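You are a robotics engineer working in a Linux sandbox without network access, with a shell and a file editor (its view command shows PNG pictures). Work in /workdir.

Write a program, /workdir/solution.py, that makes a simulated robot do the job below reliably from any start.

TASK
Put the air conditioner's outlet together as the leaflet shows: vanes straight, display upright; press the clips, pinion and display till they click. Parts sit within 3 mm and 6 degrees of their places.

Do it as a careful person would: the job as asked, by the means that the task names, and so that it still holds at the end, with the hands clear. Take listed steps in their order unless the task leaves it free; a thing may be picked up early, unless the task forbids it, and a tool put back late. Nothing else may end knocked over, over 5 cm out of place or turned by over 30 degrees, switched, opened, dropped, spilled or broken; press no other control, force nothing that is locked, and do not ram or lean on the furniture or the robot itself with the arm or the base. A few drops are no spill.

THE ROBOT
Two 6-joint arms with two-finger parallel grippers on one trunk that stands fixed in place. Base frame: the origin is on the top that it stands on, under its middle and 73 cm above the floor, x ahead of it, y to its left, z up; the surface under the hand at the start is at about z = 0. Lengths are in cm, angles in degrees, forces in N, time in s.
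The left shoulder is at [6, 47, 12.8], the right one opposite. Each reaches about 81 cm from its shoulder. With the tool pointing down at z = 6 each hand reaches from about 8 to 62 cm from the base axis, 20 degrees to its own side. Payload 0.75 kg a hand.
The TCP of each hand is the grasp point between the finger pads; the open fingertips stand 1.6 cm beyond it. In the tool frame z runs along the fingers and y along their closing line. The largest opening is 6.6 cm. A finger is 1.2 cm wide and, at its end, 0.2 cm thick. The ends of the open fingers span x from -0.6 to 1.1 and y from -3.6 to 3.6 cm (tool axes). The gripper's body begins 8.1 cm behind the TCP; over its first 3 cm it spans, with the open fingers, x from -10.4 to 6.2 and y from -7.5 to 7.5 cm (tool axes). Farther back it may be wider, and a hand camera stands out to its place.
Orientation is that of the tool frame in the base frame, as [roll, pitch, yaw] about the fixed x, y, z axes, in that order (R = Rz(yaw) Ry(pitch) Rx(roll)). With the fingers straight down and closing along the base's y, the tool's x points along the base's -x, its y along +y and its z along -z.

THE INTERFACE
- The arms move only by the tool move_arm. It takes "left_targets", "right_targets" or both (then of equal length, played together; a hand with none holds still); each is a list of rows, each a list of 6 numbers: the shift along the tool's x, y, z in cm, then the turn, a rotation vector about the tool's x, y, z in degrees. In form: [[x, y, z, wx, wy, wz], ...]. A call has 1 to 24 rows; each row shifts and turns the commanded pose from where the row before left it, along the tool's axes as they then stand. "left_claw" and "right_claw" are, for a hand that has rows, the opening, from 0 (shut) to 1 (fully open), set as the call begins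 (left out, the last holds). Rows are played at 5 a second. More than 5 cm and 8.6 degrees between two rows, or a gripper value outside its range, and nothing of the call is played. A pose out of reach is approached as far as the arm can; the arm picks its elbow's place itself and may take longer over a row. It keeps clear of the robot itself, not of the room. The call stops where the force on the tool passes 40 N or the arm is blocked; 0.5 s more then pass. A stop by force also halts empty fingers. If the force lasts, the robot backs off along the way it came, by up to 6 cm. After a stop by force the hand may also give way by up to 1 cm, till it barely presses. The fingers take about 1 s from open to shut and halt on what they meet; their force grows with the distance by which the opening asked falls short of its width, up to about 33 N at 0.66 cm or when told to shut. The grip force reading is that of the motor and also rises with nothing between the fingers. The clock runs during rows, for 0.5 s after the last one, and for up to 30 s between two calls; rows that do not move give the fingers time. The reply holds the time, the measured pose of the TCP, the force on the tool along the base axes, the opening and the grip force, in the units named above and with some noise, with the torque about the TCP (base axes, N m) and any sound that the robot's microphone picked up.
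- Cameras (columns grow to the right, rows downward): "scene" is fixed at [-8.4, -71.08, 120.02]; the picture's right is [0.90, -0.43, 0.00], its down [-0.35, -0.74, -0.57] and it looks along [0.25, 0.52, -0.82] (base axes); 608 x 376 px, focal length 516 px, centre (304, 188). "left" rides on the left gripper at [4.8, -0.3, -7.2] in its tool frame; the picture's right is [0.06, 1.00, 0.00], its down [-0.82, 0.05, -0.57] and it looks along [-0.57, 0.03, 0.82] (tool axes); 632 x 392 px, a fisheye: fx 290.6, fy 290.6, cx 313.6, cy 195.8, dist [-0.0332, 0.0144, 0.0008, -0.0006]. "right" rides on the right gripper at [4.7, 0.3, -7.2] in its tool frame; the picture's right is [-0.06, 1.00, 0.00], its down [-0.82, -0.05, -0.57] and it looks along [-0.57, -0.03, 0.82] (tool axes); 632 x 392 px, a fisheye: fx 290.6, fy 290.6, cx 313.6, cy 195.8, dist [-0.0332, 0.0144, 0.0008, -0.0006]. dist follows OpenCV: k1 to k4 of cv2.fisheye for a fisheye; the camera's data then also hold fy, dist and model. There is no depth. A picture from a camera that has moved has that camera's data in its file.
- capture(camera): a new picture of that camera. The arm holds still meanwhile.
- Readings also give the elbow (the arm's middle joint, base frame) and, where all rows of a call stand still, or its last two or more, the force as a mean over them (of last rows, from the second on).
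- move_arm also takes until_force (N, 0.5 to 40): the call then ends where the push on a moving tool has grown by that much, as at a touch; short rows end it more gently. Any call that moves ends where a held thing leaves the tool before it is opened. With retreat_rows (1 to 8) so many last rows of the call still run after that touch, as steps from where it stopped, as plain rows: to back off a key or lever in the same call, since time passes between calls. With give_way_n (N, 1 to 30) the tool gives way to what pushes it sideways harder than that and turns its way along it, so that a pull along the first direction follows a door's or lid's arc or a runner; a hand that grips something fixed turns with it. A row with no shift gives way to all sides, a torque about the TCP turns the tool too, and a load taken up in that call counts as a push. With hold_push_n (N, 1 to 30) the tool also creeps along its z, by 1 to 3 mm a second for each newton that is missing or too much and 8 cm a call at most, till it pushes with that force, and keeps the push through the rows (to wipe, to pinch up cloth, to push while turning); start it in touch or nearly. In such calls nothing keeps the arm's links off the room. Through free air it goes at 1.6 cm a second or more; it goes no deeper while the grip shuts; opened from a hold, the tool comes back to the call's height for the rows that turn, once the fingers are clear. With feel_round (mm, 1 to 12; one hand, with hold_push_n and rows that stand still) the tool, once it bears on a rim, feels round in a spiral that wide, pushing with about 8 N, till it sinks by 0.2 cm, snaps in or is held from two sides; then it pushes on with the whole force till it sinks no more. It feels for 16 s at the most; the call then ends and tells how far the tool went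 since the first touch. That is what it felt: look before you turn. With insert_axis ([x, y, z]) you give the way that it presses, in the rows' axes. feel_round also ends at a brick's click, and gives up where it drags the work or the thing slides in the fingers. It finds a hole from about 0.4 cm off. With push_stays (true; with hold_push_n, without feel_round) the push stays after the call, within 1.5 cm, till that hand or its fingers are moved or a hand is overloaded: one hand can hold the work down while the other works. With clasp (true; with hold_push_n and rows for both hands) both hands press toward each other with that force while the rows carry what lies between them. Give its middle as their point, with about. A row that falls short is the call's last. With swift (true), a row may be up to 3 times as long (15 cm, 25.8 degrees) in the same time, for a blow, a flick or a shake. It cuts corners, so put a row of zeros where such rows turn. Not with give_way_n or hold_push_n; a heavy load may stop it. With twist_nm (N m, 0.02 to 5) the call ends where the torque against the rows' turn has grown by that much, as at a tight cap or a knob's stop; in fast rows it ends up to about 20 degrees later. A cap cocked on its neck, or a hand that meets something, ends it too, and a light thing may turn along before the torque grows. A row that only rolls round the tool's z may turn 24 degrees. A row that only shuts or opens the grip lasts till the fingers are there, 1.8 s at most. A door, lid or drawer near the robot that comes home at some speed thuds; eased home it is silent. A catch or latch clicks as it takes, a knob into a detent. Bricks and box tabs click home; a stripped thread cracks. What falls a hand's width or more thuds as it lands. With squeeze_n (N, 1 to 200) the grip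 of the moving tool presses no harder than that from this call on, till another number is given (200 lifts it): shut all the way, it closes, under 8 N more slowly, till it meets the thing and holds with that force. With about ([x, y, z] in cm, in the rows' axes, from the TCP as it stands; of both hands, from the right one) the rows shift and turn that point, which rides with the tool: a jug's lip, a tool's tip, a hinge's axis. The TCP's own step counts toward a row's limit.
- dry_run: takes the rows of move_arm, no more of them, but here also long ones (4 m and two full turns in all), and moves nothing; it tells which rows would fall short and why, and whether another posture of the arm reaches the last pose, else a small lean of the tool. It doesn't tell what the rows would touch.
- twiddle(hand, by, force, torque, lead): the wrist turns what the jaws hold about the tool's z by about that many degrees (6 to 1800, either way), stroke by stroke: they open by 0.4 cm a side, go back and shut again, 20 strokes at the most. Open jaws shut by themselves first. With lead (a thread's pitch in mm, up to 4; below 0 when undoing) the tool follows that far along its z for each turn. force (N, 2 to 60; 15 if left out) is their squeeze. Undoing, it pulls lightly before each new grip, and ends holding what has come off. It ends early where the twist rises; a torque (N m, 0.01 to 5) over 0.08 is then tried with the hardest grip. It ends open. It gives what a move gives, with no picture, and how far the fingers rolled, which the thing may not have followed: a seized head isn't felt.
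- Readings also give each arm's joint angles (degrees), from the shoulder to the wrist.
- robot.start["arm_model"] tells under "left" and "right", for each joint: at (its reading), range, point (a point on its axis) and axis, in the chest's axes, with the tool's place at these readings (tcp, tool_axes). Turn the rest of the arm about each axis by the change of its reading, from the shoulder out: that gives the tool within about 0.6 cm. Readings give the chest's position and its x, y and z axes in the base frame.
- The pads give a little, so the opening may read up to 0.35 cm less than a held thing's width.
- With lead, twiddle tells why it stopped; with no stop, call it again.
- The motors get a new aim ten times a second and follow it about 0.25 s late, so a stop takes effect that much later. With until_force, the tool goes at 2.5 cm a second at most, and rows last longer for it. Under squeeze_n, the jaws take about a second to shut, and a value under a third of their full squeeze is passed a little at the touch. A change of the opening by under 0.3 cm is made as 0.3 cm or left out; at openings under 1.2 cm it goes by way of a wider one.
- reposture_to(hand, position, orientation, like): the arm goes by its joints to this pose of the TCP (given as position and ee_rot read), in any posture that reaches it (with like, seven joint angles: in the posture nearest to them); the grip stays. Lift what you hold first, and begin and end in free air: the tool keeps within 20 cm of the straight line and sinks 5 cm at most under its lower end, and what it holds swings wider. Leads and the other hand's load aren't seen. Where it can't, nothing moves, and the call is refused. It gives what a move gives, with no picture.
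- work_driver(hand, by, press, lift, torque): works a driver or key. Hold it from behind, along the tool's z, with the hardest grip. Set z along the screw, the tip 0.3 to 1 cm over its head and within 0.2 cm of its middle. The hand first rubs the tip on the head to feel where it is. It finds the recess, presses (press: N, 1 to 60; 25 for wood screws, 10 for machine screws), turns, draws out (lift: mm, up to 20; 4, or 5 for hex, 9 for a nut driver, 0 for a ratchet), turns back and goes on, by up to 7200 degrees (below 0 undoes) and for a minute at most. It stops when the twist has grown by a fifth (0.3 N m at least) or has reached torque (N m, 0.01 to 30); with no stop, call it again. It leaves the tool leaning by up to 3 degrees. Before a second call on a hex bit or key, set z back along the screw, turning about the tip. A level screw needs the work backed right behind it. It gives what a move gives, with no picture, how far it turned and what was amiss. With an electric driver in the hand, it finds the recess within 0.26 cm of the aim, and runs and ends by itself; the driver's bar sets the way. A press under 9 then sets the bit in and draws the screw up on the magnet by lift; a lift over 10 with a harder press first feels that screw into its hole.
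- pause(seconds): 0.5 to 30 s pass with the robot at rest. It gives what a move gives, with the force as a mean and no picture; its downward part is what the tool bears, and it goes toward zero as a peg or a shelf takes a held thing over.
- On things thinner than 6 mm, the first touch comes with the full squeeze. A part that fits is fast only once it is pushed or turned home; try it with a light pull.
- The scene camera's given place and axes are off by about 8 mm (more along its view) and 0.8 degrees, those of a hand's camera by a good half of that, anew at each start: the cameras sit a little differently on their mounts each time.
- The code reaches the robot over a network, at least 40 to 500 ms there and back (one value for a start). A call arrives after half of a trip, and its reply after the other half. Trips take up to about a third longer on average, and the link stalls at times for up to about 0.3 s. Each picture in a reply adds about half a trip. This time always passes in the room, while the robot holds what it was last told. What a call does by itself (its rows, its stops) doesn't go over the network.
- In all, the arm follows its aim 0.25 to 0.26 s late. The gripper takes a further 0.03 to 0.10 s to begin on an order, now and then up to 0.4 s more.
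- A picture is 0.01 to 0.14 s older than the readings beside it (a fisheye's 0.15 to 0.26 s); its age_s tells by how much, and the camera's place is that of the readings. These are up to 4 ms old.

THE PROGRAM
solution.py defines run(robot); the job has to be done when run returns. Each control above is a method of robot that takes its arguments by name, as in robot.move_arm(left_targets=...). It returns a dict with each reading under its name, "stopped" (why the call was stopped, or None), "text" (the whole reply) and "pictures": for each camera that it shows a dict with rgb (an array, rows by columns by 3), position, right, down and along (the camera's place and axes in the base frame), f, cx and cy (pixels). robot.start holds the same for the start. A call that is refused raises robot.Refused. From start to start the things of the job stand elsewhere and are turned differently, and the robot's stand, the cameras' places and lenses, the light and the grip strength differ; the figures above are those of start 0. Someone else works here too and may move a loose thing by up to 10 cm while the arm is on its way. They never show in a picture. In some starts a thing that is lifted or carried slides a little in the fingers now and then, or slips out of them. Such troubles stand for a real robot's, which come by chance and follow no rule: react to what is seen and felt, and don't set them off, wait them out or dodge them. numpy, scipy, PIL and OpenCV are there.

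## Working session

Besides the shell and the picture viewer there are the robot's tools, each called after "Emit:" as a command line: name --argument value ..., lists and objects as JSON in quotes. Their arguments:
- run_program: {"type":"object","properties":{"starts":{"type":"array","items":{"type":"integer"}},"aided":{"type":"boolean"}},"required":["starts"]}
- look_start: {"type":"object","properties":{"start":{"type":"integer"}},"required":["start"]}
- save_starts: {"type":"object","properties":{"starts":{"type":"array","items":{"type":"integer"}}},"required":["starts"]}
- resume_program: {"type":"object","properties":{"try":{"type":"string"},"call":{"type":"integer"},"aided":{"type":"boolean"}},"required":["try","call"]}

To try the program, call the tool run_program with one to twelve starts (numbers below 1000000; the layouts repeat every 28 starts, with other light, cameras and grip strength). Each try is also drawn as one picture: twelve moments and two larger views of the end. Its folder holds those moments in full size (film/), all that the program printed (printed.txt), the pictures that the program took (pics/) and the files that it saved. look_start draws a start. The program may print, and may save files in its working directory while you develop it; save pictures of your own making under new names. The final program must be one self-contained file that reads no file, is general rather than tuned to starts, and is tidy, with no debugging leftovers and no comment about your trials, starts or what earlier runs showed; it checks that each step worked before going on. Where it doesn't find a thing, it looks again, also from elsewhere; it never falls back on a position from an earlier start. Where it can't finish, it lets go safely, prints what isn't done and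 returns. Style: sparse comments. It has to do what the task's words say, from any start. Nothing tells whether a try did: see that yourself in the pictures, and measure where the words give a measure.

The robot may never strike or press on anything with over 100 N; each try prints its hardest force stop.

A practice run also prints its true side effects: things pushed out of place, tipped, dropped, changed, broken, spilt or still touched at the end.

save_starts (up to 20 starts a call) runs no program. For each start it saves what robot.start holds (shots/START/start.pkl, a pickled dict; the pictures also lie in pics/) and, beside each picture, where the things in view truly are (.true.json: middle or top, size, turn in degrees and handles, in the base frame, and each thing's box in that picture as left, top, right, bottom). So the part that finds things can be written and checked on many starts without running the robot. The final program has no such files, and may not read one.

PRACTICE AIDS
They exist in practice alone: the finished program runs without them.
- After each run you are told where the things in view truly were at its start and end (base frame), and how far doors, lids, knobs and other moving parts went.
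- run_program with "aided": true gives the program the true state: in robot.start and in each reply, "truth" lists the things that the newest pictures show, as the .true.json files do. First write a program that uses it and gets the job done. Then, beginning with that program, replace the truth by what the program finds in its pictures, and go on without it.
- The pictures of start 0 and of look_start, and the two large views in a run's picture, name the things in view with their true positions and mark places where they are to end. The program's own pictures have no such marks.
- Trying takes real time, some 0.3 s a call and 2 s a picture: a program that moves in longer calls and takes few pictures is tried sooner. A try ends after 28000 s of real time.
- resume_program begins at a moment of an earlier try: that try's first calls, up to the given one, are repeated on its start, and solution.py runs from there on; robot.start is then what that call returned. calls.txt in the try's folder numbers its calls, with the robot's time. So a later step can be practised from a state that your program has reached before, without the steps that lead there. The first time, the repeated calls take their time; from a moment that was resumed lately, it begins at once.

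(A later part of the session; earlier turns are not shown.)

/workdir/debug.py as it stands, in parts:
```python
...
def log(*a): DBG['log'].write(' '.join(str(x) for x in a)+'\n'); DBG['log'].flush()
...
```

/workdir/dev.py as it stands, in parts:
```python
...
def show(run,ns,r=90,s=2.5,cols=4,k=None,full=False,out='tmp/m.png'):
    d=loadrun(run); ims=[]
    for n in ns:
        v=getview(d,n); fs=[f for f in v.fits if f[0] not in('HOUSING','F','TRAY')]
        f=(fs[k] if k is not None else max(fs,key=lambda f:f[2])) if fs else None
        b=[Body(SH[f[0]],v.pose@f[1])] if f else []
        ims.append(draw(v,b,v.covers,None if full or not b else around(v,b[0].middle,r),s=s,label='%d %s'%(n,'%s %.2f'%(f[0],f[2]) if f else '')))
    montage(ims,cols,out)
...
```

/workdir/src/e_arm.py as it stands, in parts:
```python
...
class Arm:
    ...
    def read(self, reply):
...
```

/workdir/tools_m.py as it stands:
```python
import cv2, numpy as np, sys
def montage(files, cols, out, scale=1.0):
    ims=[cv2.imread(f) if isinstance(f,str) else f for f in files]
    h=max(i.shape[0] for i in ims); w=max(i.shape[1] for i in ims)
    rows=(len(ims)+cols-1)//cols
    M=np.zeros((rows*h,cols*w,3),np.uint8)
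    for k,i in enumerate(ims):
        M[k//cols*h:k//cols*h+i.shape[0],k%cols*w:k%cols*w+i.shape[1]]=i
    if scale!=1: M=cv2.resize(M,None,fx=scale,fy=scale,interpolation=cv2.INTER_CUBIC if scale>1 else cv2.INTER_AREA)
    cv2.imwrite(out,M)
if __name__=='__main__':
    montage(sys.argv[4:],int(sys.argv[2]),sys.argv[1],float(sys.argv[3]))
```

```bash
cd /workdir && L=runs/032_start138/log.txt; n=$(grep -n "DROP motor" $L | head -1 | cut -d: -f1); tail -n +$((n-8)) $L | grep -v "  cmd\|steer\|fingers [0-9]\|> rise" | cut -c1-190 | head -230
```

```text
[165 r c1328 H 0.81 d[0.32 0.19 0.42]]
     grip 0.82 of 0.83 [-0.05 -0.02  0.    0.15 -0.46  0.04] w 2.66
   > insert
## DROP motor [ 29.7 -20.4   9.5] t2323
[166 r c1334 H 0.65 d[ 0.44 -0.35 -0.13]]
     grip 0.00 of  [-0. -0.  0.  0.  0.  0.] w 0.00
## the motor has slipped out
   > take_stock
   > seek
[167 r c1338 H 0.78 d[-0.02  0.22  0.37]]
   > inspect
[168 r c1341 H 0.87 d[0.05 0.24 0.25]]
     check MOTOR 0.52 sup 0.63 shown 0.89 [-0.05 -0.07 -0.17 -0.07  0.05 -0.16] [ 30.4  -15.94   2.17]
     check MOTOR 0.35 sup 0.47 shown 0.92 [-0.16  0.01 -0.01  0.07 -0.14 -4.43] [ 30.77 -15.81   1.94]
     check MOTOR 0.26 sup 0.37 shown 1.00 [   0.65    0.82   -1.24  -67.17  -66.25 -150.88] [ 29.7  -16.97   2.34]
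     check MOTOR 0.17 sup 0.28 shown 0.84 [-0.11  0.17 -0.05  2.84 -5.88 -0.04] [ 29.75 -15.31   1.9 ]
     check MOTOR 0.45 sup 0.55 shown 0.89 [ 0.13  0.07 -0.   -0.02  0.03  1.26] [ 30.39 -15.95   2.26]
     check MOTOR 0.46 sup 0.56 shown 0.89 [  -0.      0.      0.01   -0.03   -0.12 -179.77] [ 30.39 -15.95   2.26]
     check MOTOR 0.08 sup 0.23 shown 0.78 [-0.58  0.38  0.01  0.19  0.07  2.95] [ 29.5  -14.83   2.09]
     check MOTOR 0.22 sup 0.33 shown 1.00 [ 0.04  0.08  0.   -0.09  0.12  9.57] [ 29.88 -17.33   2.3 ]
     check MOTOR 0.19 sup 0.29 shown 0.95 [  0.57  -0.55  -0.29  19.62   2.76 -18.55] [ 31.25 -16.2    1.86]
     check MOTOR 0.03 sup 0.17 shown 0.72 [ -0.59   0.05  -0.01   0.02   0.02 -10.29] [ 29.57 -10.92   2.08]
     check MOTOR 0.02 sup 0.16 shown 0.66 [-0.31  0.53  0.03 -0.13  0.03 -6.29] [ 29.54 -10.47   2.61]
     check MOTOR 0.03 sup 0.24 shown 0.66 [-0.34  0.51  0.03 -0.08  0.09 -6.7 ] [ 29.2  -10.44   2.6 ]
     check MOTOR 0.22 sup 0.37 shown 0.85 [  0.63   0.21   0.41 -15.28 -83.76  89.38] [ 30.54 -15.4    1.84]
     check MOTOR 0.11 sup 0.36 shown 0.65 [ -0.15  -0.69   0.05 -53.27 -30.9   62.78] [ 29.96 -14.92   1.84]
     check MOTOR 0.16 sup 0.26 shown 0.83 [  0.7    0.62   0.33  55.68 -76.38 105.96] [ 29.72 -15.33   1.92]
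     check MOTOR 0.12 sup 0.35 shown 0.77 [-0.13  0.38  0.14 -0.51 -0.12 -3.81] [ 29.87 -14.72   1.8 ]
     check MOTOR 0.26 sup 0.37 shown 0.98 [-0.17 -0.03  0.38  0.49  0.86 -6.19] [ 30.78 -16.76   2.04]
     check MOTOR 0.22 sup 0.32 shown 1.00 [  0.35  -0.09  -0.68  78.49 -43.97 138.5 ] [ 30.02 -16.64   2.06]
     check MOTOR 0.09 sup 0.21 shown 0.99 [-0.1  -0.16 -0.05  0.03 -0.02  1.7 ] [ 30.63 -16.66   1.54]
     check MOTOR 0.28 sup 0.44 shown 0.95 [ 0.13  0.09 -0.64  0.22 -0.4  -1.98] [ 30.66 -15.86   1.66]
     check MOTOR 0.24 sup 0.40 shown 1.00 [   0.43    0.56   -0.93  -53.97  -52.88 -160.69] [ 29.87 -16.72   1.6 ]
     check MOTOR 0.20 sup 0.30 shown 0.89 [ 0.03  0.07 -0.15  0.44 -4.76  4.37] [ 30.07 -15.55   2.23]
     check MOTOR 0.08 sup 0.23 shown 0.75 [-0.   -0.02  0.02 -0.01 -0.09  1.61] [ 29.   -14.75   2.83]
     check MOTOR 0.49 sup 0.60 shown 0.90 [   0.44    0.6    -0.58  -15.33   12.72 -173.14] [ 30.36 -15.9    2.11]
     check MOTOR 0.45 sup 0.70 shown 0.90 [  -0.1     0.06   -0.17   14.48  -15.56 -176.91] [ 30.48 -15.98   1.97]
     check MOTOR 0.04 sup 0.16 shown 0.59 [ 0.    0.01 -0.01 -0.16  0.47  0.9 ] [ 29.87 -10.51   1.84]
     check MOTOR 0.04 sup 0.22 shown 0.76 [ -0.26   0.14   0.09  -0.36   0.14 -11.09] [ 29.29 -10.88   2.77]
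     check MOTOR 0.04 sup 0.19 shown 0.93 [-0.04 -0.05 -0.13 -0.3   0.12 -0.96] [ 29.41 -11.25   3.08]
     check MOTOR 0.04 sup 0.19 shown 0.88 [-0.32  0.08  0.02 -0.31  0.07 -7.13] [ 29.69 -11.22   2.91]
     check MOTOR 0.06 sup 0.27 shown 0.56 [-0.09  0.37  0.73 -0.59 -0.1   6.6 ] [ 31.13 -10.7    2.92]
PLAN motor t2351 c1341 right from [ 30.4 -15.9   2.2] lean (0, 0) w 2.80 -> [ 29.7 -19.9   0.8] lean (0, 0) slop 0 up 0 SEAT
[169 r c1344 H 0.81 d[ 0.2  -0.2  -0.38]]
     check MOTOR 0.30 sup 0.44 shown 0.72 [-0.17 -0.1  -0.06  0.11 -0.24 -2.84] [ 30.23 -16.05   2.11]
     check MOTOR 0.19 sup 0.35 shown 0.60 [  0.13  -0.1   -0.07 -22.56  -4.51 -26.67] [26.48 -8.61  1.85]
     check MOTOR 0.14 sup 0.31 shown 0.59 [  -0.08   -0.87    0.66  -83.89  -31.1  -102.02] [26.3  -8.83  1.8 ]
     check MOTOR 0.14 sup 0.18 shown 0.53 [-0.11  0.    0.    0.02 -0.03  2.07] [25.91 -9.21  1.95]
     check MOTOR 0.07 sup 0.13 shown 0.64 [ -0.84   0.03   0.47  40.35 -21.32  77.63] [26.66 -8.53  2.16]
     check MOTOR 0.07 sup 0.12 shown 0.60 [  -0.34   -0.64    0.    -79.06   40.81 -101.59] [26.07 -8.26  1.96]
     check MOTOR 0.06 sup 0.17 shown 0.56 [ -0.23  -0.07  -0.06 -21.99   6.72  33.44] [27.39 -4.65  1.86]
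     check MOTOR 0.15 sup 0.44 shown 0.42 [  -0.43    0.53    0.61   -4.08   86.59 -101.2 ] [27.35 -4.92  1.83]
     check MOTOR 0.08 sup 0.30 shown 0.35 [ -0.44  -0.4    0.13 -16.73  -8.29 -37.95] [27.39 -6.1   1.97]
     check MOTOR 0.14 sup 0.52 shown 0.32 [-0.02 -0.36 -0.04  0.1  -0.13  5.98] [28.07 -5.44  2.05]
     check MOTOR 0.14 sup 0.36 shown 0.48 [ -0.5   -0.55  -0.17  26.72 -24.84  45.8 ] [26.59 -4.78  2.21]
     check MOTOR 0.23 sup 0.42 shown 0.62 [  0.23  -0.25  -0.25 -23.27  -1.63 -17.27] [26.69 -8.66  2.58]
     check MOTOR 0.29 sup 0.35 shown 0.55 [ 0.22 -0.   -0.46  0.15  0.46  0.18] [26.46 -9.28  2.97]
     check MOTOR 0.03 sup 0.21 shown 0.36 [ -0.4    0.31   0.63 -26.27  10.33  27.78] [26.06 -9.08  3.65]
     check MOTOR 0.11 sup 0.30 shown 0.43 [  0.74  -0.1   -0.03 -78.7  -23.41 -70.98] [25.98 -8.79  3.35]
     check MOTOR 0.07 sup 0.15 shown 0.62 [ -0.43  -0.17   0.56  84.09 -39.95  69.86] [25.7  -8.19  1.93]
     check MOTOR 0.01 sup 0.03 shown 0.34 [ 0.01  0.01 -0.02 -0.    0.02  0.17] [25.43 -9.7   2.58]
     check MOTOR 0.10 sup 0.21 shown 0.69 [ -0.22  -0.05   0.42  -4.86 -25.25 -20.74] [27.54 -9.55  2.63]
     check MOTOR 0.10 sup 0.41 shown 0.97 [ -1.65   1.09   0.04 -90.06  -9.56  63.88] [27.32 -5.    4.21]
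     check MOTOR 0.10 sup 0.25 shown 0.57 [  0.91   0.01   0.55 -20.07  51.66 -43.21] [26.93 -3.39  2.76]
     check MOTOR 0.03 sup 0.25 shown 0.53 [  0.59  -0.35  -0.74 -24.89 -23.35  45.67] [28.11 -4.62  1.58]
     check MOTOR 0.01 sup 0.14 shown 0.34 [ -0.03   0.08  -0.79  70.7  -13.31 -70.24] [27.55 -4.81  1.05]
     check MOTOR 0.07 sup 0.34 shown 0.43 [  0.25   0.05  -0.    -9.8  -23.29  28.03] [27.67 -4.61  1.61]
     check MOTOR 0.10 sup 0.39 shown 0.32 [ -0.22   0.55   0.79 -29.17  38.95 -97.91] [28.15 -6.27  2.8 ]
     check MOTOR 0.36 sup 0.53 shown 0.77 [ 0.04 -0.03  0.79 -6.17  0.49 -1.13] [ 30.44 -16.06   2.96]
   > inspect
[170 r c1347 H 0.74 d[0.36 0.11 0.46]]
     check MOTOR 0.62 sup 0.84 shown 0.88 [-0.1   0.06 -0.13 -0.25  0.06 -3.47] [ 30.3  -15.88   2.05]
     check MOTOR 0.23 sup 0.39 shown 0.86 [-0.13  0.11 -0.   -0.06 -0.05  1.26] [ 29.85 -15.36   1.95]
     check MOTOR 0.49 sup 0.67 shown 0.90 [-0.17  0.32 -0.01 -0.06 -0.14  8.36] [ 30.3  -15.92   2.25]
     check MOTOR 0.47 sup 0.65 shown 0.90 [   0.     -0.01   -0.02   -0.27   -0.12 -179.48] [ 30.3  -15.91   2.23]
     check MOTOR 0.10 sup 0.25 shown 0.78 [  0.13   0.37   0.01  -0.12  -0.06 -12.37] [ 29.45 -15.01   2.1 ]
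     check MOTOR 0.35 sup 0.51 shown 0.89 [  0.37  -0.51  -0.19   2.01  21.29 -28.42] [ 30.32 -15.6    1.96]
     check MOTOR 0.09 sup 0.30 shown 0.80 [   0.34    0.78   -0.31   -7.8   -73.82 -120.46] [ 29.56 -15.86   2.37]
     check MOTOR 0.03 sup 0.13 shown 0.53 [ 0.42  0.16  0.01 -0.09  0.19 12.43] [ 31.59 -11.41   2.58]
     check MOTOR 0.28 sup 0.52 shown 0.85 [   0.71    0.41    0.95   -8.88 -104.8   116.93] [ 30.5  -15.34   1.83]
     check MOTOR 0.09 sup 0.32 shown 0.81 [   0.21    0.79   -0.89  -21.32  -89.5  -105.48] [ 29.56 -15.91   2.31]
     check MOTOR 0.03 sup 0.19 shown 0.47 [0.09 0.03 0.   0.01 0.   3.23] [ 30.17 -10.66   2.09]
     check MOTOR 0.15 sup 0.29 shown 0.72 [-0.01  0.09  0.01 -0.03  0.02  2.1 ] [ 29.4  -14.64   2.32]
     check MOTOR 0.02 sup 0.08 shown 0.72 [ 0.04 -0.07 -0.   -0.03  0.01  1.12] [ 29.97 -11.48   2.61]
     check MOTOR 0.47 sup 0.64 shown 0.90 [   0.7     0.49   -0.03    0.46   -0.31 -179.02] [ 30.3  -15.91   2.23]
     check MOTOR 0.48 sup 0.65 shown 0.89 [   0.01   -0.01   -0.02   -0.81    0.44 -179.83] [ 30.3  -15.9    2.21]
     check MOTOR 0.14 sup 0.28 shown 0.82 [-0.03  0.05 -0.07 -0.1  -0.25 -0.34] [ 29.21 -15.42   2.23]
     check MOTOR 0.41 sup 0.55 shown 0.88 [  0.68   0.54  -0.31  17.48 -28.87 152.42] [ 30.26 -15.85   2.16]
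     check MOTOR 0.46 sup 0.67 shown 0.94 [ -0.04   0.26   0.04  -8.97  37.33 174.95] [ 30.29 -16.07   2.3 ]
     check MOTOR 0.03 sup 0.13 shown 0.49 [ 0.11 -0.05 -0.16  0.12  0.09  4.49] [ 30.82 -11.83   2.43]
     check MOTOR 0.26 sup 0.40 shown 0.93 [  0.81   0.48  -0.51  20.24 -29.01  68.7 ] [ 30.01 -15.81   2.1 ]
     check MOTOR 0.12 sup 0.29 shown 0.95 [  -0.07    0.52   -0.58   40.13  -56.11 -130.44] [ 29.85 -16.57   2.05]
     check MOTOR 0.45 sup 0.64 shown 0.87 [  1.04   0.66   0.67 -16.87 -85.86 125.25] [ 30.47 -15.5    1.81]
     check MOTOR 0.04 sup 0.28 shown 0.74 [   0.79    1.29    0.13  -27.87  -80.71 -125.32] [ 29.62 -15.4    3.07]
     check MOTOR 0.23 sup 0.36 shown 0.89 [ 0.16  0.08 -0.2  -0.74 -1.39 -5.91] [ 30.2  -15.55   2.22]
     check MOTOR 0.37 sup 0.49 shown 0.90 [ 0.2   0.07 -0.13 -0.04  0.43 -6.16] [ 30.27 -15.91   2.55]
     check MOTOR 0.49 sup 0.73 shown 0.95 [ -0.     0.1   -0.25  -3.41  48.18 172.64] [ 30.29 -16.12   2.39]
     check MOTOR 0.38 sup 0.54 shown 0.91 [ -0.04   0.1   -0.37   2.34   5.17 -12.35] [ 30.52 -15.65   1.88]
     check MOTOR 0.19 sup 0.40 shown 1.00 [   0.05    0.28   -1.25  -29.64  -78.26 -148.48] [ 30.01 -16.74   1.47]
     check MOTOR 0.20 sup 0.33 shown 0.92 [-0.02 -0.12 -0.22  0.18  0.13 -2.69] [ 30.09 -15.47   2.19]
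     check MOTOR 0.13 sup 0.21 shown 0.98 [-0.02 -0.14  0.19  0.23  0.08  0.18] [ 30.63 -16.6    2.45]
PLAN motor t2380 c1347 right from [ 30.3 -15.9   2. ] lean (15, 1) w 2.80 -> [ 29.7 -19.9   0.8] lean (15, 0) slop 0 up 0 SEAT
[171 r c1350 H 0.73 d[-0.16 -0.03 -0.1 ]]
     check MOTOR 0.45 sup 0.56 shown 0.92 [ 0.27 -0.08  0.09 -1.97 -0.3   8.22] [ 30.55 -16.     2.13]
     check MOTOR 0.11 sup 0.23 shown 0.97 [-0.05 -0.02  0.    0.04 -0.07  1.82] [ 29.22 -17.02   2.3 ]
     check MOTOR 0.25 sup 0.36 shown 0.94 [ 0.21  0.04  0.04 -8.58 -6.17 12.94] [ 30.82 -15.81   1.97]
     check MOTOR 0.33 sup 0.43 shown 0.92 [   0.36    0.65   -0.02   -0.4    -0.04 -155.89] [ 30.49 -15.97   2.25]
     check MOTOR 0.06 sup 0.26 shown 0.99 [  0.45   0.89  -0.03  -0.84  -0.16 178.76] [ 30.06 -16.87   2.21]
     check MOTOR 0.13 sup 0.26 shown 0.95 [-0.12  0.12 -0.    0.09  0.01 -9.6 ] [ 29.81 -15.38   2.08]
     check MOTOR 0.05 sup 0.24 shown 0.73 [-0.18 -0.07 -0.01 -0.13 -0.09 -2.42] [ 29.54 -14.93   2.57]
     check MOTOR 0.12 sup 0.27 shown 0.90 [-0.18 -0.07 -0.01  0.02  0.03 -0.19] [ 29.79 -16.     2.08]
     check MOTOR 0.36 sup 0.47 shown 0.92 [  0.64   0.32  -0.03   0.05   0.29 127.05] [ 30.54 -16.     2.23]
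     check MOTOR 0.11 sup 0.30 shown 0.98 [  0.74   0.64  -0.02  -0.39  -0.34 164.17] [ 30.   -16.82   2.2 ]
     check MOTOR 0.05 sup 0.14 shown 0.71 [ 0.07  0.06  0.01 -0.02  0.05 -1.36] [ 30.67 -10.91   2.59]
     check MOTOR 0.15 sup 0.28 shown 0.89 [-0.33 -0.64 -0.02  0.   -0.19  4.83] [ 28.95 -15.98   2.07]
     check MOTOR 0.03 sup 0.10 shown 0.62 [ 0.32  0.12  0.04 -0.07  0.1  -0.77] [ 31.39 -11.03   2.61]
     check MOTOR 0.14 sup 0.26 shown 0.84 [ 0.06 -0.01  0.16 -0.06 -0.06  2.97] [ 29.88 -15.3    2.13]
     check MOTOR 0.14 sup 0.24 shown 0.89 [-0.09  0.02  0.04 -0.45 -0.29  0.49] [ 31.29 -15.66   1.65]
     check MOTOR 0.33 sup 0.45 shown 0.92 [ 0.19 -0.2  -0.46 -0.73  1.52 -1.56] [ 30.5  -16.     2.36]
     check MOTOR 0.08 sup 0.28 shown 0.99 [  1.     0.65   0.11   1.33   6.29 167.06] [ 29.67 -16.84   2.55]
     check MOTOR 0.20 sup 0.29 shown 0.95 [-0.04  0.04  0.13 -0.59 -0.34  1.57] [ 31.03 -16.13   2.19]
     check MOTOR 0.07 sup 0.20 shown 0.67 [ -0.02   0.53   0.04   3.14 -15.34  20.7 ] [ 30.51 -14.84   1.42]
     check MOTOR 0.19 sup 0.31 shown 0.86 [   0.25    1.43    0.22   59.13   75.23 -131.58] [ 30.87 -15.48   1.51]
     check MOTOR 0.34 sup 0.55 shown 0.87 [  0.66   0.25   0.    -0.57 -10.06 115.39] [ 30.67 -15.92   1.87]
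     check MOTOR 0.44 sup 0.69 shown 0.94 [  0.2    0.21   0.23   1.55  22.46 170.76] [ 30.5  -16.09   2.15]
     check MOTOR 0.02 sup 0.17 shown 0.72 [ -0.14   0.44   0.47   1.22   0.1  -11.03] [ 29.19 -10.73   3.15]
     check MOTOR 0.02 sup 0.11 shown 0.74 [ -0.     0.41   0.94  -0.21  -0.01 -13.14] [ 30.03 -10.71   4.17]
     check MOTOR 0.10 sup 0.22 shown 0.72 [-0.03  0.04 -0.1   0.1   0.31 -1.92] [ 30.68 -15.15   2.57]
     check MOTOR 0.56 sup 0.69 shown 0.94 [ 0.25 -0.16  0.1  -9.27  0.96  4.66] [ 30.53 -16.07   2.12]
NO PLAN motor [ 30.53 -16.07   2.12]
   > inspect
[172 r c1353 H 0.78 d[0.1  0.13 0.2 ]]
     check MOTOR 0.47 sup 0.65 shown 0.93 [-0.22  0.1   0.   -0.43  1.23 -4.26] [ 30.3  -15.99   2.12]
     check MOTOR 0.13 sup 0.26 shown 0.84 [-0.   -0.03 -0.    0.02  0.07 -2.46] [ 29.28 -15.49   2.09]
     check MOTOR 0.48 sup 0.64 shown 0.90 [-0.16  0.29 -0.01 -0.05 -0.14  7.84] [ 30.33 -15.91   2.25]
     check MOTOR 0.47 sup 0.64 shown 0.90 [   0.     -0.01   -0.01   -0.25   -0.22 -179.52] [ 30.33 -15.9    2.23]
     check MOTOR 0.18 sup 0.30 shown 0.86 [ 0.01  0.15 -0.04  3.09 -5.76 -1.38] [ 29.89 -15.37   1.89]
     check MOTOR 0.34 sup 0.49 shown 0.92 [-0.19  0.04  0.    4.8   6.24 -7.16] [ 30.68 -15.74   1.94]
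     check MOTOR 0.22 sup 0.37 shown 1.00 [   0.15    0.95   -1.09  -41.38  -77.85 -139.6 ] [ 29.99 -16.97   2.31]
     check MOTOR 0.15 sup 0.33 shown 0.91 [ 0.15  0.65  0.02 -0.08  0.07 10.41] [ 31.32 -16.1    2.09]
     check MOTOR 0.24 sup 0.35 shown 0.92 [-0.12  0.03  0.01  3.47  4.09 -5.13] [ 30.73 -15.77   1.96]
     check MOTOR 0.10 sup 0.21 shown 0.83 [-0.23 -0.47 -0.02  0.01 -0.08  1.09] [ 29.82 -15.46   2.07]
     check MOTOR 0.25 sup 0.45 shown 0.85 [   0.7     0.42    0.93   -7.43 -105.54  118.25] [ 30.48 -15.35   1.83]
     check MOTOR 0.04 sup 0.33 shown 0.70 [   0.48    0.75   -0.32  -15.33  -92.66 -105.78] [ 29.68 -15.33   2.34]
     check MOTOR 0.03 sup 0.17 shown 0.33 [ 0.15  0.53  0.05 -0.14  0.03  3.13] [30.26 -9.96  2.14]
     check MOTOR 0.04 sup 0.23 shown 0.69 [-0.35  0.3   0.03 -0.04  0.07 -3.92] [ 29.41 -10.52   2.6 ]
     check MOTOR 0.18 sup 0.27 shown 0.97 [ 0.11 -0.54 -0.45  0.65  0.31 -1.8 ] [ 29.84 -15.83   2.19]
     check MOTOR 0.24 sup 0.35 shown 1.00 [ 0.15 -0.44 -0.12  1.75  0.76 -5.88] [ 31.04 -16.5    2.15]
     check MOTOR 0.27 sup 0.40 shown 0.93 [ 0.11  0.23 -0.06  2.18 -5.69 -3.49] [ 30.03 -15.68   1.92]
     check MOTOR 0.13 sup 0.35 shown 0.89 [   0.03    0.42   -0.65   23.32  -62.4  -122.73] [ 29.69 -16.36   1.76]
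     check MOTOR 0.35 sup 0.62 shown 0.90 [  1.04   0.65   0.16  -6.91 -63.28 103.32] [ 30.39 -15.46   1.4 ]
     check MOTOR 0.11 sup 0.35 shown 0.82 [   0.13    1.38   -0.19   -8.71  -74.9  -120.43] [ 29.58 -15.93   2.43]
     check MOTOR 0.33 sup 0.50 shown 0.89 [   0.44    0.55   -0.15  -11.2    36.05 -169.19] [ 30.3  -15.83   2.18]
     check MOTOR 0.41 sup 0.68 shown 0.94 [  0.     0.25  -0.04  -1.8   41.12 175.14] [ 30.3  -16.07   2.26]
     check MOTOR 0.08 sup 0.21 shown 1.00 [ 0.07 -0.63 -0.59  0.77  0.24  4.12] [ 29.73 -16.13   2.44]
     check MOTOR 0.42 sup 0.61 shown 0.86 [  0.82   0.34   0.7  -26.18 -85.16 102.03] [ 30.55 -15.42   1.93]
     check MOTOR 0.06 sup 0.30 shown 0.76 [   0.86    0.85   -0.6   -42.38  -85.4  -120.39] [ 29.45 -15.56   2.71]
     check MOTOR 0.05 sup 0.17 shown 0.79 [  0.1    0.19   0.54  -2.86   0.7  -11.59] [ 29.67 -10.85   2.83]
     check MOTOR 0.20 sup 0.36 shown 0.87 [  1.04   1.37   0.04  37.5  -84.31 103.61] [ 29.84 -15.39   2.12]
     check MOTOR 0.16 sup 0.31 shown 0.94 [   0.      0.99    0.15  -95.09   39.81 -132.85] [ 29.52 -15.91   2.18]
     check MOTOR 0.03 sup 0.11 shown 0.59 [ -0.01   0.18   0.49  -2.7    0.37 -10.11] [ 30.06 -10.69   2.82]
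PLAN motor t2412 c1353 right from [ 30.3 -16.    2.1] lean (9, 9) w 2.80 -> [ 29.7 -19.9   0.8] lean (15, 0) slop 0 up 0 SEAT
[173 r c1356 H 0.73 d[-0.13 -0.13 -0.21]]
     check MOTOR 0.56 sup 0.68 shown 0.95 [ 0.18 -0.14  0.06 -1.47 -0.08  3.68] [ 30.47 -16.14   2.17]
     check MOTOR 0.21 sup 0.31 shown 0.88 [-0.11 -0.02 -0.02 -4.46 -6.66  4.37] [ 30.42 -15.67   1.94]
     check MOTOR 0.10 sup 0.19 shown 0.80 [-0.06  0.06 -0.   -0.08 -0.06  2.48] [ 29.75 -15.16   2.08]
     check MOTOR 0.28 sup 0.41 shown 0.92 [ 0.08  0.18 -0.02  6.58 -0.49 -4.84] [ 31.12 -16.15   1.89]
     check MOTOR 0.15 sup 0.25 shown 1.00 [  0.5   -0.37  -1.58  98.61 -10.8  112.89] [ 29.47 -16.42   2.2 ]
     check MOTOR 0.37 sup 0.47 shown 0.92 [   0.37    0.7    -0.04   -0.39    0.04 -154.18] [ 30.48 -16.01   2.22]
     check MOTOR 0.38 sup 0.48 shown 0.92 [ -0.     0.    -0.01  -0.3    0.19 179.87] [ 30.49 -16.01   2.21]
     check MOTOR 0.21 sup 0.37 shown 0.68 [ 0.16 -0.    0.01  0.07  0.07 -7.83] [ 30.5  -14.75   2.09]
     check MOTOR 0.18 sup 0.35 shown 0.89 [ 0.11 -0.22  0.01  0.07 -0.03 -2.83] [ 29.12 -15.87   1.95]
     check MOTOR 0.28 sup 0.41 shown 0.91 [ 0.13  0.22 -0.02  6.65 -0.49 -6.04] [ 31.16 -16.12   1.9 ]
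     check MOTOR 0.18 sup 0.30 shown 1.00 [  0.58  -0.44  -1.62  95.33  -3.81 111.91] [ 29.46 -16.52   2.22]
     check MOTOR 0.38 sup 0.47 shown 0.92 [   0.4     0.69   -0.04   -0.34    0.1  -159.25] [ 30.48 -16.01   2.22]
     check MOTOR 0.38 sup 0.48 shown 0.92 [ -0.     0.    -0.01  -0.12   0.41 179.81] [ 30.48 -16.01   2.21]
     check MOTOR 0.09 sup 0.24 shown 0.71 [   0.32    0.57    0.29 -108.84  -46.61  135.32] [ 31.83 -15.4    1.83]
     check MOTOR 0.15 sup 0.27 shown 1.00 [-0.31 -0.19 -0.01 -0.04 -0.13  2.3 ] [ 30.42 -16.77   2.08]
     check MOTOR 0.12 sup 0.20 shown 0.85 [  0.74  -0.06   0.83 -42.75 -41.36  71.98] [ 30.8  -15.64   1.81]
     check MOTOR 0.18 sup 0.26 shown 0.98 [ 0.08 -0.49 -0.01  0.03  0.03  6.52] [ 30.68 -16.22   1.95]
     check MOTOR 0.10 sup 0.29 shown 0.79 [-0.24  0.57 -0.46 -0.46 -0.37 -9.39] [ 29.39 -15.03   1.9 ]
     check MOTOR 0.13 sup 0.33 shown 0.95 [ 0.02  0.08 -0.37 -0.35 -0.17  5.6 ] [ 30.99 -15.93   0.9 ]
     check MOTOR 0.28 sup 0.38 shown 0.98 [-0.   -0.   -0.41 -0.49 -0.98  3.81] [ 30.8  -16.29   1.82]
     check MOTOR 0.17 sup 0.28 shown 1.00 [  0.55  -0.32  -0.91  83.96  -3.47 124.05] [ 29.72 -16.48   2.02]
     check MOTOR 0.06 sup 0.21 shown 0.67 [-0.04  0.07 -0.05 -0.02 -0.14 -3.47] [ 29.01 -14.69   1.85]
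     check MOTOR 0.21 sup 0.53 shown 0.86 [ 0.34  0.08 -0.29 -4.02 -1.6  30.59] [ 30.78 -16.01   1.71]
     check MOTOR 0.20 sup 0.50 shown 0.83 [  0.76   0.43   0.06   2.89 -18.96 120.68] [ 30.72 -15.95   1.61]
     check MOTOR 0.18 sup 0.33 shown 1.00 [-0.43 -0.4  -0.46  0.79 -0.69 -5.84] [ 30.28 -16.45   1.94]
     check MOTOR 0.17 sup 0.33 shown 0.97 [-0.   -0.35 -0.25  0.29 -0.09  6.28] [ 30.85 -16.23   1.75]
     check MOTOR 0.20 sup 0.34 shown 0.88 [   0.16    1.01    0.64  117.82   53.22 -119.92] [ 31.45 -15.75   2.41]
     check MOTOR 0.06 sup 0.24 shown 0.56 [-0.3   0.25 -0.44  0.11 -0.82  5.04] [ 30.79 -14.92   1.68]
[174 r c1372 H 0.75 d[0.09 0.44 0.38]]
     grip 0.83 of 0.68 0.83 [ 0.02 -0.12 -0.44 -0.69 -0.09  4.43] w 2.91
   > insert
[175 r c1375 H 0.60 d[-0.11 -0.33  0.17]]
     grip 0.74 of 0.75 [ 0.    0.01  0.    0.17 -0.14  0.08] w 2.88
[176 r c1381 H 0.56 d[-0.15 -0.1  -0.15]]
     grip 0.65 of 0.67 0.68 [ 0.01 -0.    0.    0.15 -0.1  -0.1 ] w 2.88
[177 r c1401 H 0.59 d[-0.17 -0.11 -0.56]]
     grip 0.61 of 0.65 0.66 [ 0.01 -0.01  0.01  0.11 -0.02 -0.23] w 2.88
[178 r c1422 H 0.58 d[ 0.02 -0.14 -0.05]]
     grip 0.66 of 0.67 0.69 [ 0.01 -0.   -0.01  0.1   0.1  -0.18] w 2.88
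[179 r c1443 H 0.59 d[-0.01 -0.34 -0.22]]
     grip 0.66 of 0.66 0.66 [ 0.01  0.   -0.01  0.06  0.06 -0.14] w 2.88
[180 r c1465 H 0.56 d[-0.25 -0.06 -0.2 ]]
     grip 0.67 of 0.67 0.68 [ 0.   -0.   -0.01  0.02  0.94 -0.13] w 2.88
[181 r c1484 H 0.57 d[-0.09 -0.05 -0.63]]
     grip 0.66 of 0.69 0.68 [ 0.   -0.    0.    0.01  0.58 -0.08] w 2.88
## the motor would not go in
   > take_stock
[182 r c1500 H 0.79 d[ 0.01 -0.04 -0.28]]
     grip 0.72 of 0.72 [ 0.02 -0.   -0.02 -0.27 -0.61 -0.31] w 2.88
PLAN motor t2635 c1500 right from [ 38.6 -27.7   6.1] lean (-1, 0) w 2.80 -> [ 29.7 -19.9   0.8] lean (15, 0) slop 0 up 0 SEAT
   > insert
[183 r c1503 H 0.61 d[-0.19 -0.28 -0.37]]
     grip 0.74 of 0.73 [-0.    0.01 -0.    0.05  0.68  0.01] w 2.88
[184 r c1508 H 0.52 d[-0.04 -0.25 -0.23]]
     grip 0.66 of 0.67 [ 0.    0.    0.   -0.01  0.23  0.01] w 2.88
[185 r c1530 H 0.57 d[-0.21 -0.2  -0.27]]
     grip 0.63 of 0.68 [ 0.   -0.    0.   -0.01  0.24 -0.01] w 2.88
[186 r c1553 H 0.53 d[-0.16 -0.27 -0.29]]
     grip 0.68 of 0.69 [-0.   -0.    0.   -0.    1.11 -0.08] w 2.88
[187 r c1575 H 0.55 d[-0.14 -0.19 -0.32]]
     grip 0.64 of 0.68 [ 0.   -0.   -0.   -0.01  0.58 -0.05] w 2.88
[188 r c1594 H 0.53 d[ 0.1  -0.07  0.19]]
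     grip 0.66 of 0.67 [ 0.    0.   -0.   -0.02  0.26 -0.04] w 2.88
[189 r c1616 H 0.57 d[-0.17 -0.17 -0.3 ]]
     grip 0.66 of 0.68 [ 0.   -0.   -0.   -0.02  1.12 -0.04] w 2.88
## the motor would not go in
   > take_stock
```

```bash
cd /workdir && export OMP_NUM_THREADS=1 OPENBLAS_NUM_THREADS=1 && cat > tmp/lg.sh <<'E'
#!/bin/bash
# usage: lg.sh run pattern [n]
L=/workdir/runs/$1/log.txt; n=$(grep -n "$2" $L | head -1 | cut -d: -f1); tail -n +$n $L | grep "^##\|PLAN\|REPLY\|> shed\|> seek\|ERROR\|not allowed" | cut -c1-150 | head -${3:-40}
E
chmod +x tmp/lg.sh; tmp/lg.sh 032_start138 "DROP motor" 60; python3 -c "
exec(open('dev.py').read())
show('032_start138',[168,170,173,174,177,182],r=60,s=2.5,cols=6)"
```

```text
## DROP motor [ 29.7 -20.4   9.5] t2323
## the motor has slipped out
   > seek
PLAN motor t2351 c1341 right from [ 30.4 -15.9   2.2] lean (0, 0) w 2.80 -> [ 29.7 -19.9   0.8] lean (0, 0) slop 0 up 0 SEAT
PLAN motor t2380 c1347 right from [ 30.3 -15.9   2. ] lean (15, 1) w 2.80 -> [ 29.7 -19.9   0.8] lean (15, 0) slop 0 up 0 SEAT
NO PLAN motor [ 30.53 -16.07   2.12]
PLAN motor t2412 c1353 right from [ 30.3 -16.    2.1] lean (9, 9) w 2.80 -> [ 29.7 -19.9   0.8] lean (15, 0) slop 0 up 0 SEAT
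## the motor would not go in
PLAN motor t2635 c1500 right from [ 38.6 -27.7   6.1] lean (-1, 0) w 2.80 -> [ 29.7 -19.9   0.8] lean (15, 0) slop 0 up 0 SEAT
## the motor would not go in
PLAN motor t2827 c1634 right from [ 22.4 -29.6   6.4] lean (0, 0) w 2.80 -> [12.9 -8.7  0. ] lean (20, 0) slop 0 up 0 
PLAN motor t2860 c1650 right from [13.1 -8.8  1.2] lean (1, 1) w 2.80 -> [ 29.7 -19.9   0.8] lean (0, 0) slop 0 up 0 SEAT
## the motor would not go in
PLAN motor t3077 c1799 right from [ 38.3 -27.5   6.5] lean (-1, 0) w 2.80 -> [ 29.7 -19.9   0.8] lean (0, 0) slop 0 up 0 SEAT
## the motor would not go in
PLAN motor t3237 c1917 right from [ 38.3 -27.8   6.3] lean (0, 0) w 2.80 -> [ 29.7 -19.9   0.8] lean (0, 0) slop 0 up 0 SEAT
## the motor would not go in
PLAN motor t3414 c2043 right from [ 38.4 -27.8   6.5] lean (0, 1) w 2.80 -> [12.7 -9.   0. ] lean (0, 0) slop 0 up 0 
PLAN motor t3451 c2060 right from [13.1 -9.   1.4] lean (-1, 0) w 2.80 -> [ 29.7 -19.9   0.8] lean (0, 0) slop 0 up 0 SEAT
   > seek
## Stopped: a motor was not found
## Not done: motor, pinion, display
## MB 280 cpu 410 calls 2296 pics 284 clock 4074
```

View /workdir/tmp/m.png

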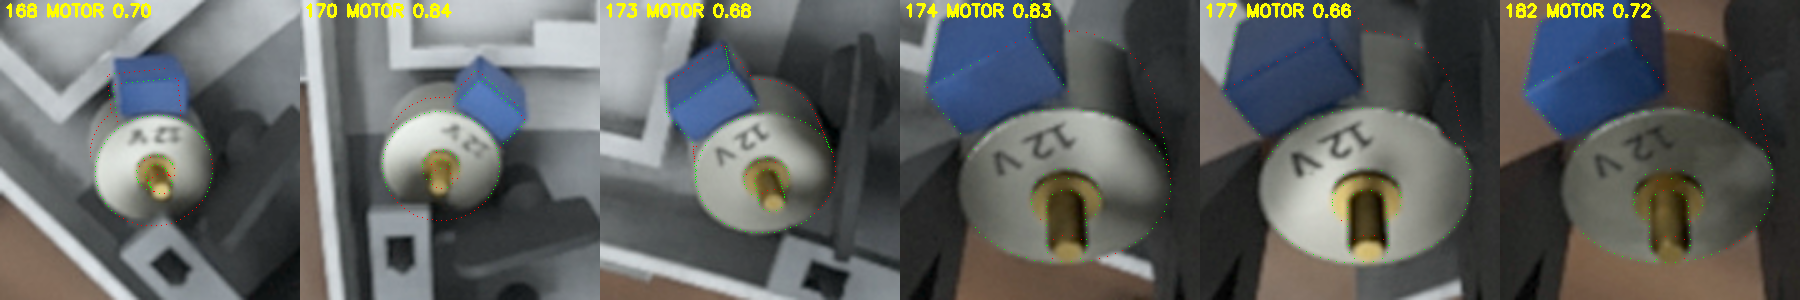

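```bash
cd /workdir && export OMP_NUM_THREADS=1 OPENBLAS_NUM_THREADS=1 && L=runs/032_start138/log.txt; n=$(grep -n "^\[173 " $L | cut -d: -f1); tail -n +$n $L | grep -v check | cut -c1-130 | head -64; python3 -c "
exec(open('dev.py').read())
show('032_start138',[173,174,176,177],s=1.3,cols=2,full=True)"
```

```text
[173 r c1356 H 0.73 d[-0.13 -0.13 -0.21]]
     fingers 3.60 -> 3.58 f 0 moved [ 0.1  0.7 -1.2]
      steer step 0.35 push None from [ 0.2 -0.4  8.2  0.2 -0.1 -0.6]
        cmd  -0.1   0.3  -3.5 | off  -0.3  -0.1   3.4    0.1   0.1   0.3 | F  -1.0  -0.5   3.3 b 3.5 push -1.3
        cmd   0.2   0.0  -3.5 | off  -0.4   0.1   0.6   -0.2   0.3   0.3 | F  -1.0   0.1   3.9 b 3.1 push -1.7
        cmd   0.3  -0.1  -1.1 | off   0.9  -0.1  -0.6    0.1  -0.2   0.2 | F   2.2   0.1   4.7 b 4.4 push -0.4
      steer step 0.3 push 4 from [ 0.9 -0.1 20.4  0.1 -0.2  0.2]
        cmd  -0.6   0.1  -3.0 | off   0.2  -0.1  17.9    0.2  -0.2   0.3 | F   2.4   0.9   4.9 b 4.6 push -0.1
        cmd  -0.1   0.1  -3.0 | off  -0.8   0.3  14.1   -0.2   0.0  -0.1 | F  -3.7  -0.3   2.4 b 1.8 push -3.0
        cmd   0.5  -0.2  -3.0 | off  -0.8   0.3  11.8   -0.4   0.1  -0.0 | F  -1.3  -0.0   3.9 b 3.0 push -1.8
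        cmd   0.6  -0.2  -3.0 | off   1.1   1.1  10.0    0.2  -0.0   0.1 | F   1.5   0.6   5.1 b 4.7 push -0.1
        cmd  -0.8  -0.8  -3.0 | off   0.7   0.4   7.3    0.3  -0.1   0.1 | F   2.6   0.9   5.1 b 4.9 push 0.1
        cmd  -0.5  -0.3  -3.0 | off  -0.1   0.2   4.5    0.2  -0.1  -0.1 | F   2.5   0.7   4.8 b 4.8 push 0.0
        cmd   0.1  -0.2  -3.0 | off  -1.2   0.2  -0.2   -0.3   0.2  -0.1 | F  -2.7   0.1   3.9 b 2.9 push -1.9
     fingers 0.00 -> 2.94 f 28 moved [-2.1  5.1  0.2]
   > rise
[174 r c1372 H 0.75 d[0.09 0.44 0.38]]
     grip 0.83 of 0.68 0.83 [ 0.02 -0.12 -0.44 -0.69 -0.09  4.43] w 2.91
   > insert
[175 r c1375 H 0.60 d[-0.11 -0.33  0.17]]
     grip 0.74 of 0.75 [ 0.    0.01  0.    0.17 -0.14  0.08] w 2.88
      steer step 0.3 push None from [ 1.3  1.4  7.3  0.4 -0.2 -0.2]
        cmd  -0.9  -1.0  -3.0 | off   0.5   0.0   4.7    0.0  -0.3  -0.1 | F   1.6   0.5   4.2 b 4.1 push -0.7
        cmd  -0.3  -0.0  -3.0 | off  -0.5  -0.3   0.7   -0.4  -0.0  -0.1 | F   1.0   0.9   4.2 b 3.7 push -1.1
        cmd   0.3   0.2  -1.2 | off  -0.7  -0.5  -1.9    0.1   0.3   0.3 | F   5.2   1.3   2.0 b 2.4 push -2.3
[176 r c1381 H 0.56 d[-0.15 -0.1  -0.15]]
     grip 0.65 of 0.67 0.68 [ 0.01 -0.    0.    0.15 -0.1  -0.1 ] w 2.88
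      steer step 0.15 push None from [-1.  -0.5  4.5 -0.1  0.3  0.4]
        cmd   0.7   0.3  -1.5 | off   0.2  -0.5   4.2    0.1  -0.2  -0.4 | F   0.6  -0.2   4.2 b 3.5 push -1.2
        cmd  -0.2   0.4  -1.5 | off  -0.6  -0.8   1.9   -0.3   0.1   0.1 | F  -3.8  -0.9   1.4 b 1.0 push -3.7
        cmd   0.4   0.6  -1.5 | off   1.2   0.1   0.9    0.2  -0.1   0.1 | F   1.8   0.5   4.2 b 3.8 push -0.9
        cmd  -0.9  -0.1  -1.4 | off   0.5   0.4   0.2    0.2  -0.1  -0.1 | F   2.8   0.3   4.3 b 4.1 push -0.6
      steer step 0.15 push 5 from [ 0.5  0.4  6.2  0.2 -0.1 -0.1]
        cmd  -0.4  -0.2  -1.5 | off  -0.3   0.4   4.4   -0.0   0.1  -0.0 | F   0.4  -0.2   4.4 b 4.1 push -0.6
        cmd   0.2  -0.2  -1.5 | off   0.1   0.5   4.3    0.0   0.1   0.2 | F   1.8   0.7   8.4 b 8.1 push 3.3
        cmd  -0.1  -0.3  -1.5 | off   1.1   0.2   3.8    0.1  -0.5   0.2 | F   1.7   0.7   9.6 b 9.3 push 4.6
        cmd  -0.8  -0.1  -1.5 | off   1.4  -0.2   3.3    0.4  -0.3   0.2 | F   2.9   0.6   9.4 b 9.5 push 4.7
        cmd  -1.0   0.1  -1.5 | off   1.3  -0.5   3.0    0.4  -0.4  -0.3 | F  -1.8  -0.7  10.1 b 10.2 push 5.5
   > rise
        cmd   0.0   0.0   3.0 | off   0.3  -0.5   3.2    0.1  -0.3  -0.3 | F  -4.4  -1.5   4.9 b 4.9 push 0.2
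      steer step 0.3 push None from [ 0.4 -1.3  7.5  0.2 -0.4 -0.4]
        cmd  -0.3   0.9  -3.0 | off   1.6  -0.8   7.8    0.5  -0.4  -0.2 | F   1.4   0.1  -3.1 b -3.7 push -8.4
        cmd  -1.1   0.6  -3.0 | off   1.6  -0.4   7.9    0.5  -0.3   0.0 | F  -4.4  -1.3  -3.0 b -2.9 push -7.6
        cmd  -1.1   0.3  -3.0 | off   3.1   0.3   8.0    0.8  -0.5   0.1 | F  -1.2  -0.4   1.8 b 2.3 push -2.5
        cmd  -2.2  -0.2  -3.0 | off   2.3   0.3   6.1    0.5  -0.3   0.1 | F  -1.7  -0.9   1.8 b 1.8 push -2.9
        cmd  -1.6  -0.2  -3.0 | off   1.4   0.1   4.6    0.2  -0.1   0.1 | F   0.9  -0.4   3.2 b 3.4 push -1.3
        cmd  -1.0  -0.1  -3.0 | off  -0.9   0.2   1.0   -0.1   0.2   0.1 | F   2.3   0.0   4.5 b 4.1 push -0.6
        cmd   0.6  -0.2  -1.5 | off  -0.8   0.2  -0.7   -0.1   0.2   0.1 | F   0.6   0.3   4.2 b 3.5 push -1.2
[177 r c1401 H 0.59 d[-0.17 -0.11 -0.56]]
     grip 0.61 of 0.65 0.66 [ 0.01 -0.01  0.01  0.11 -0.02 -0.23] w 2.88
      steer step 0.15 push None from [-1.2  0.3  5.1 -0.3  0.3  0.3]
        cmd   0.8  -0.2  -1.5 | off  -0.5   0.0   4.0   -0.1  -0.2  -0.4 | F   1.9   0.1   4.6 b 4.2 push -0.5
        cmd   0.3  -0.0  -1.5 | off   0.1   0.1   2.3   -0.1  -0.1  -0.2 | F   0.1   0.2   3.6 b 2.9 push -1.8
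        cmd  -0.0  -0.1  -1.5 | off   0.5   0.7   1.6    0.0  -0.1  -0.1 | F   1.0   0.4   4.3 b 3.7 push -1.0
        cmd  -0.3  -0.5  -1.5 | off   1.1   1.0   0.6    0.1  -0.1   0.3 | F   1.6   0.8   4.6 b 4.2 push -0.5
        cmd  -0.8  -0.7  -1.1 | off   0.4  -0.3  -0.6   -0.1   0.0   0.3 | F   1.2   0.5   3.2 b 3.7 push -1.0
      steer step 0.15 push 5 from [ 0.4 -0.3  5.4 -0.1  0.   0.3]
        cmd  -0.3   0.2  -1.5 | off  -0.6  -0.7   3.8   -0.2   0.2   0.3 | F   2.3   0.6   4.5 b 4.3 push -0.4
        cmd   0.4   0.5  -1.5 | off   0.6  -0.2   2.6    0.2  -0.1  -0.3 | F   2.4   0.8   9.1 b 9.0 push 4.3
        cmd  -0.4   0.1  -1.5 | off   0.7  -0.3   2.5    0.2  -0.1  -0.1 | F   2.5   0.7  10.3 b 10.4 push 5.7
      steer step 0.25 push 4 from [ 0.7 -0.3  7.4  0.2 -0.1 -0.1]
      steer step 0.15 push 9 from [ 0.7 -0.3  7.4  0.2 -0.1 -0.1]
        cmd  -0.2   0.1  -1.5 | off   0.7  -0.3   7.4    0.2  -0.2  -0.0 | F  -2.3   0.1  12.2 b 11.1 push 6.4
        cmd  -0.2   0.1  -1.5 | off   0.9  -0.4   7.4    0.2  -0.2   0.1 | F  -3.9   0.1  16.4 b 14.7 push 10.0
```

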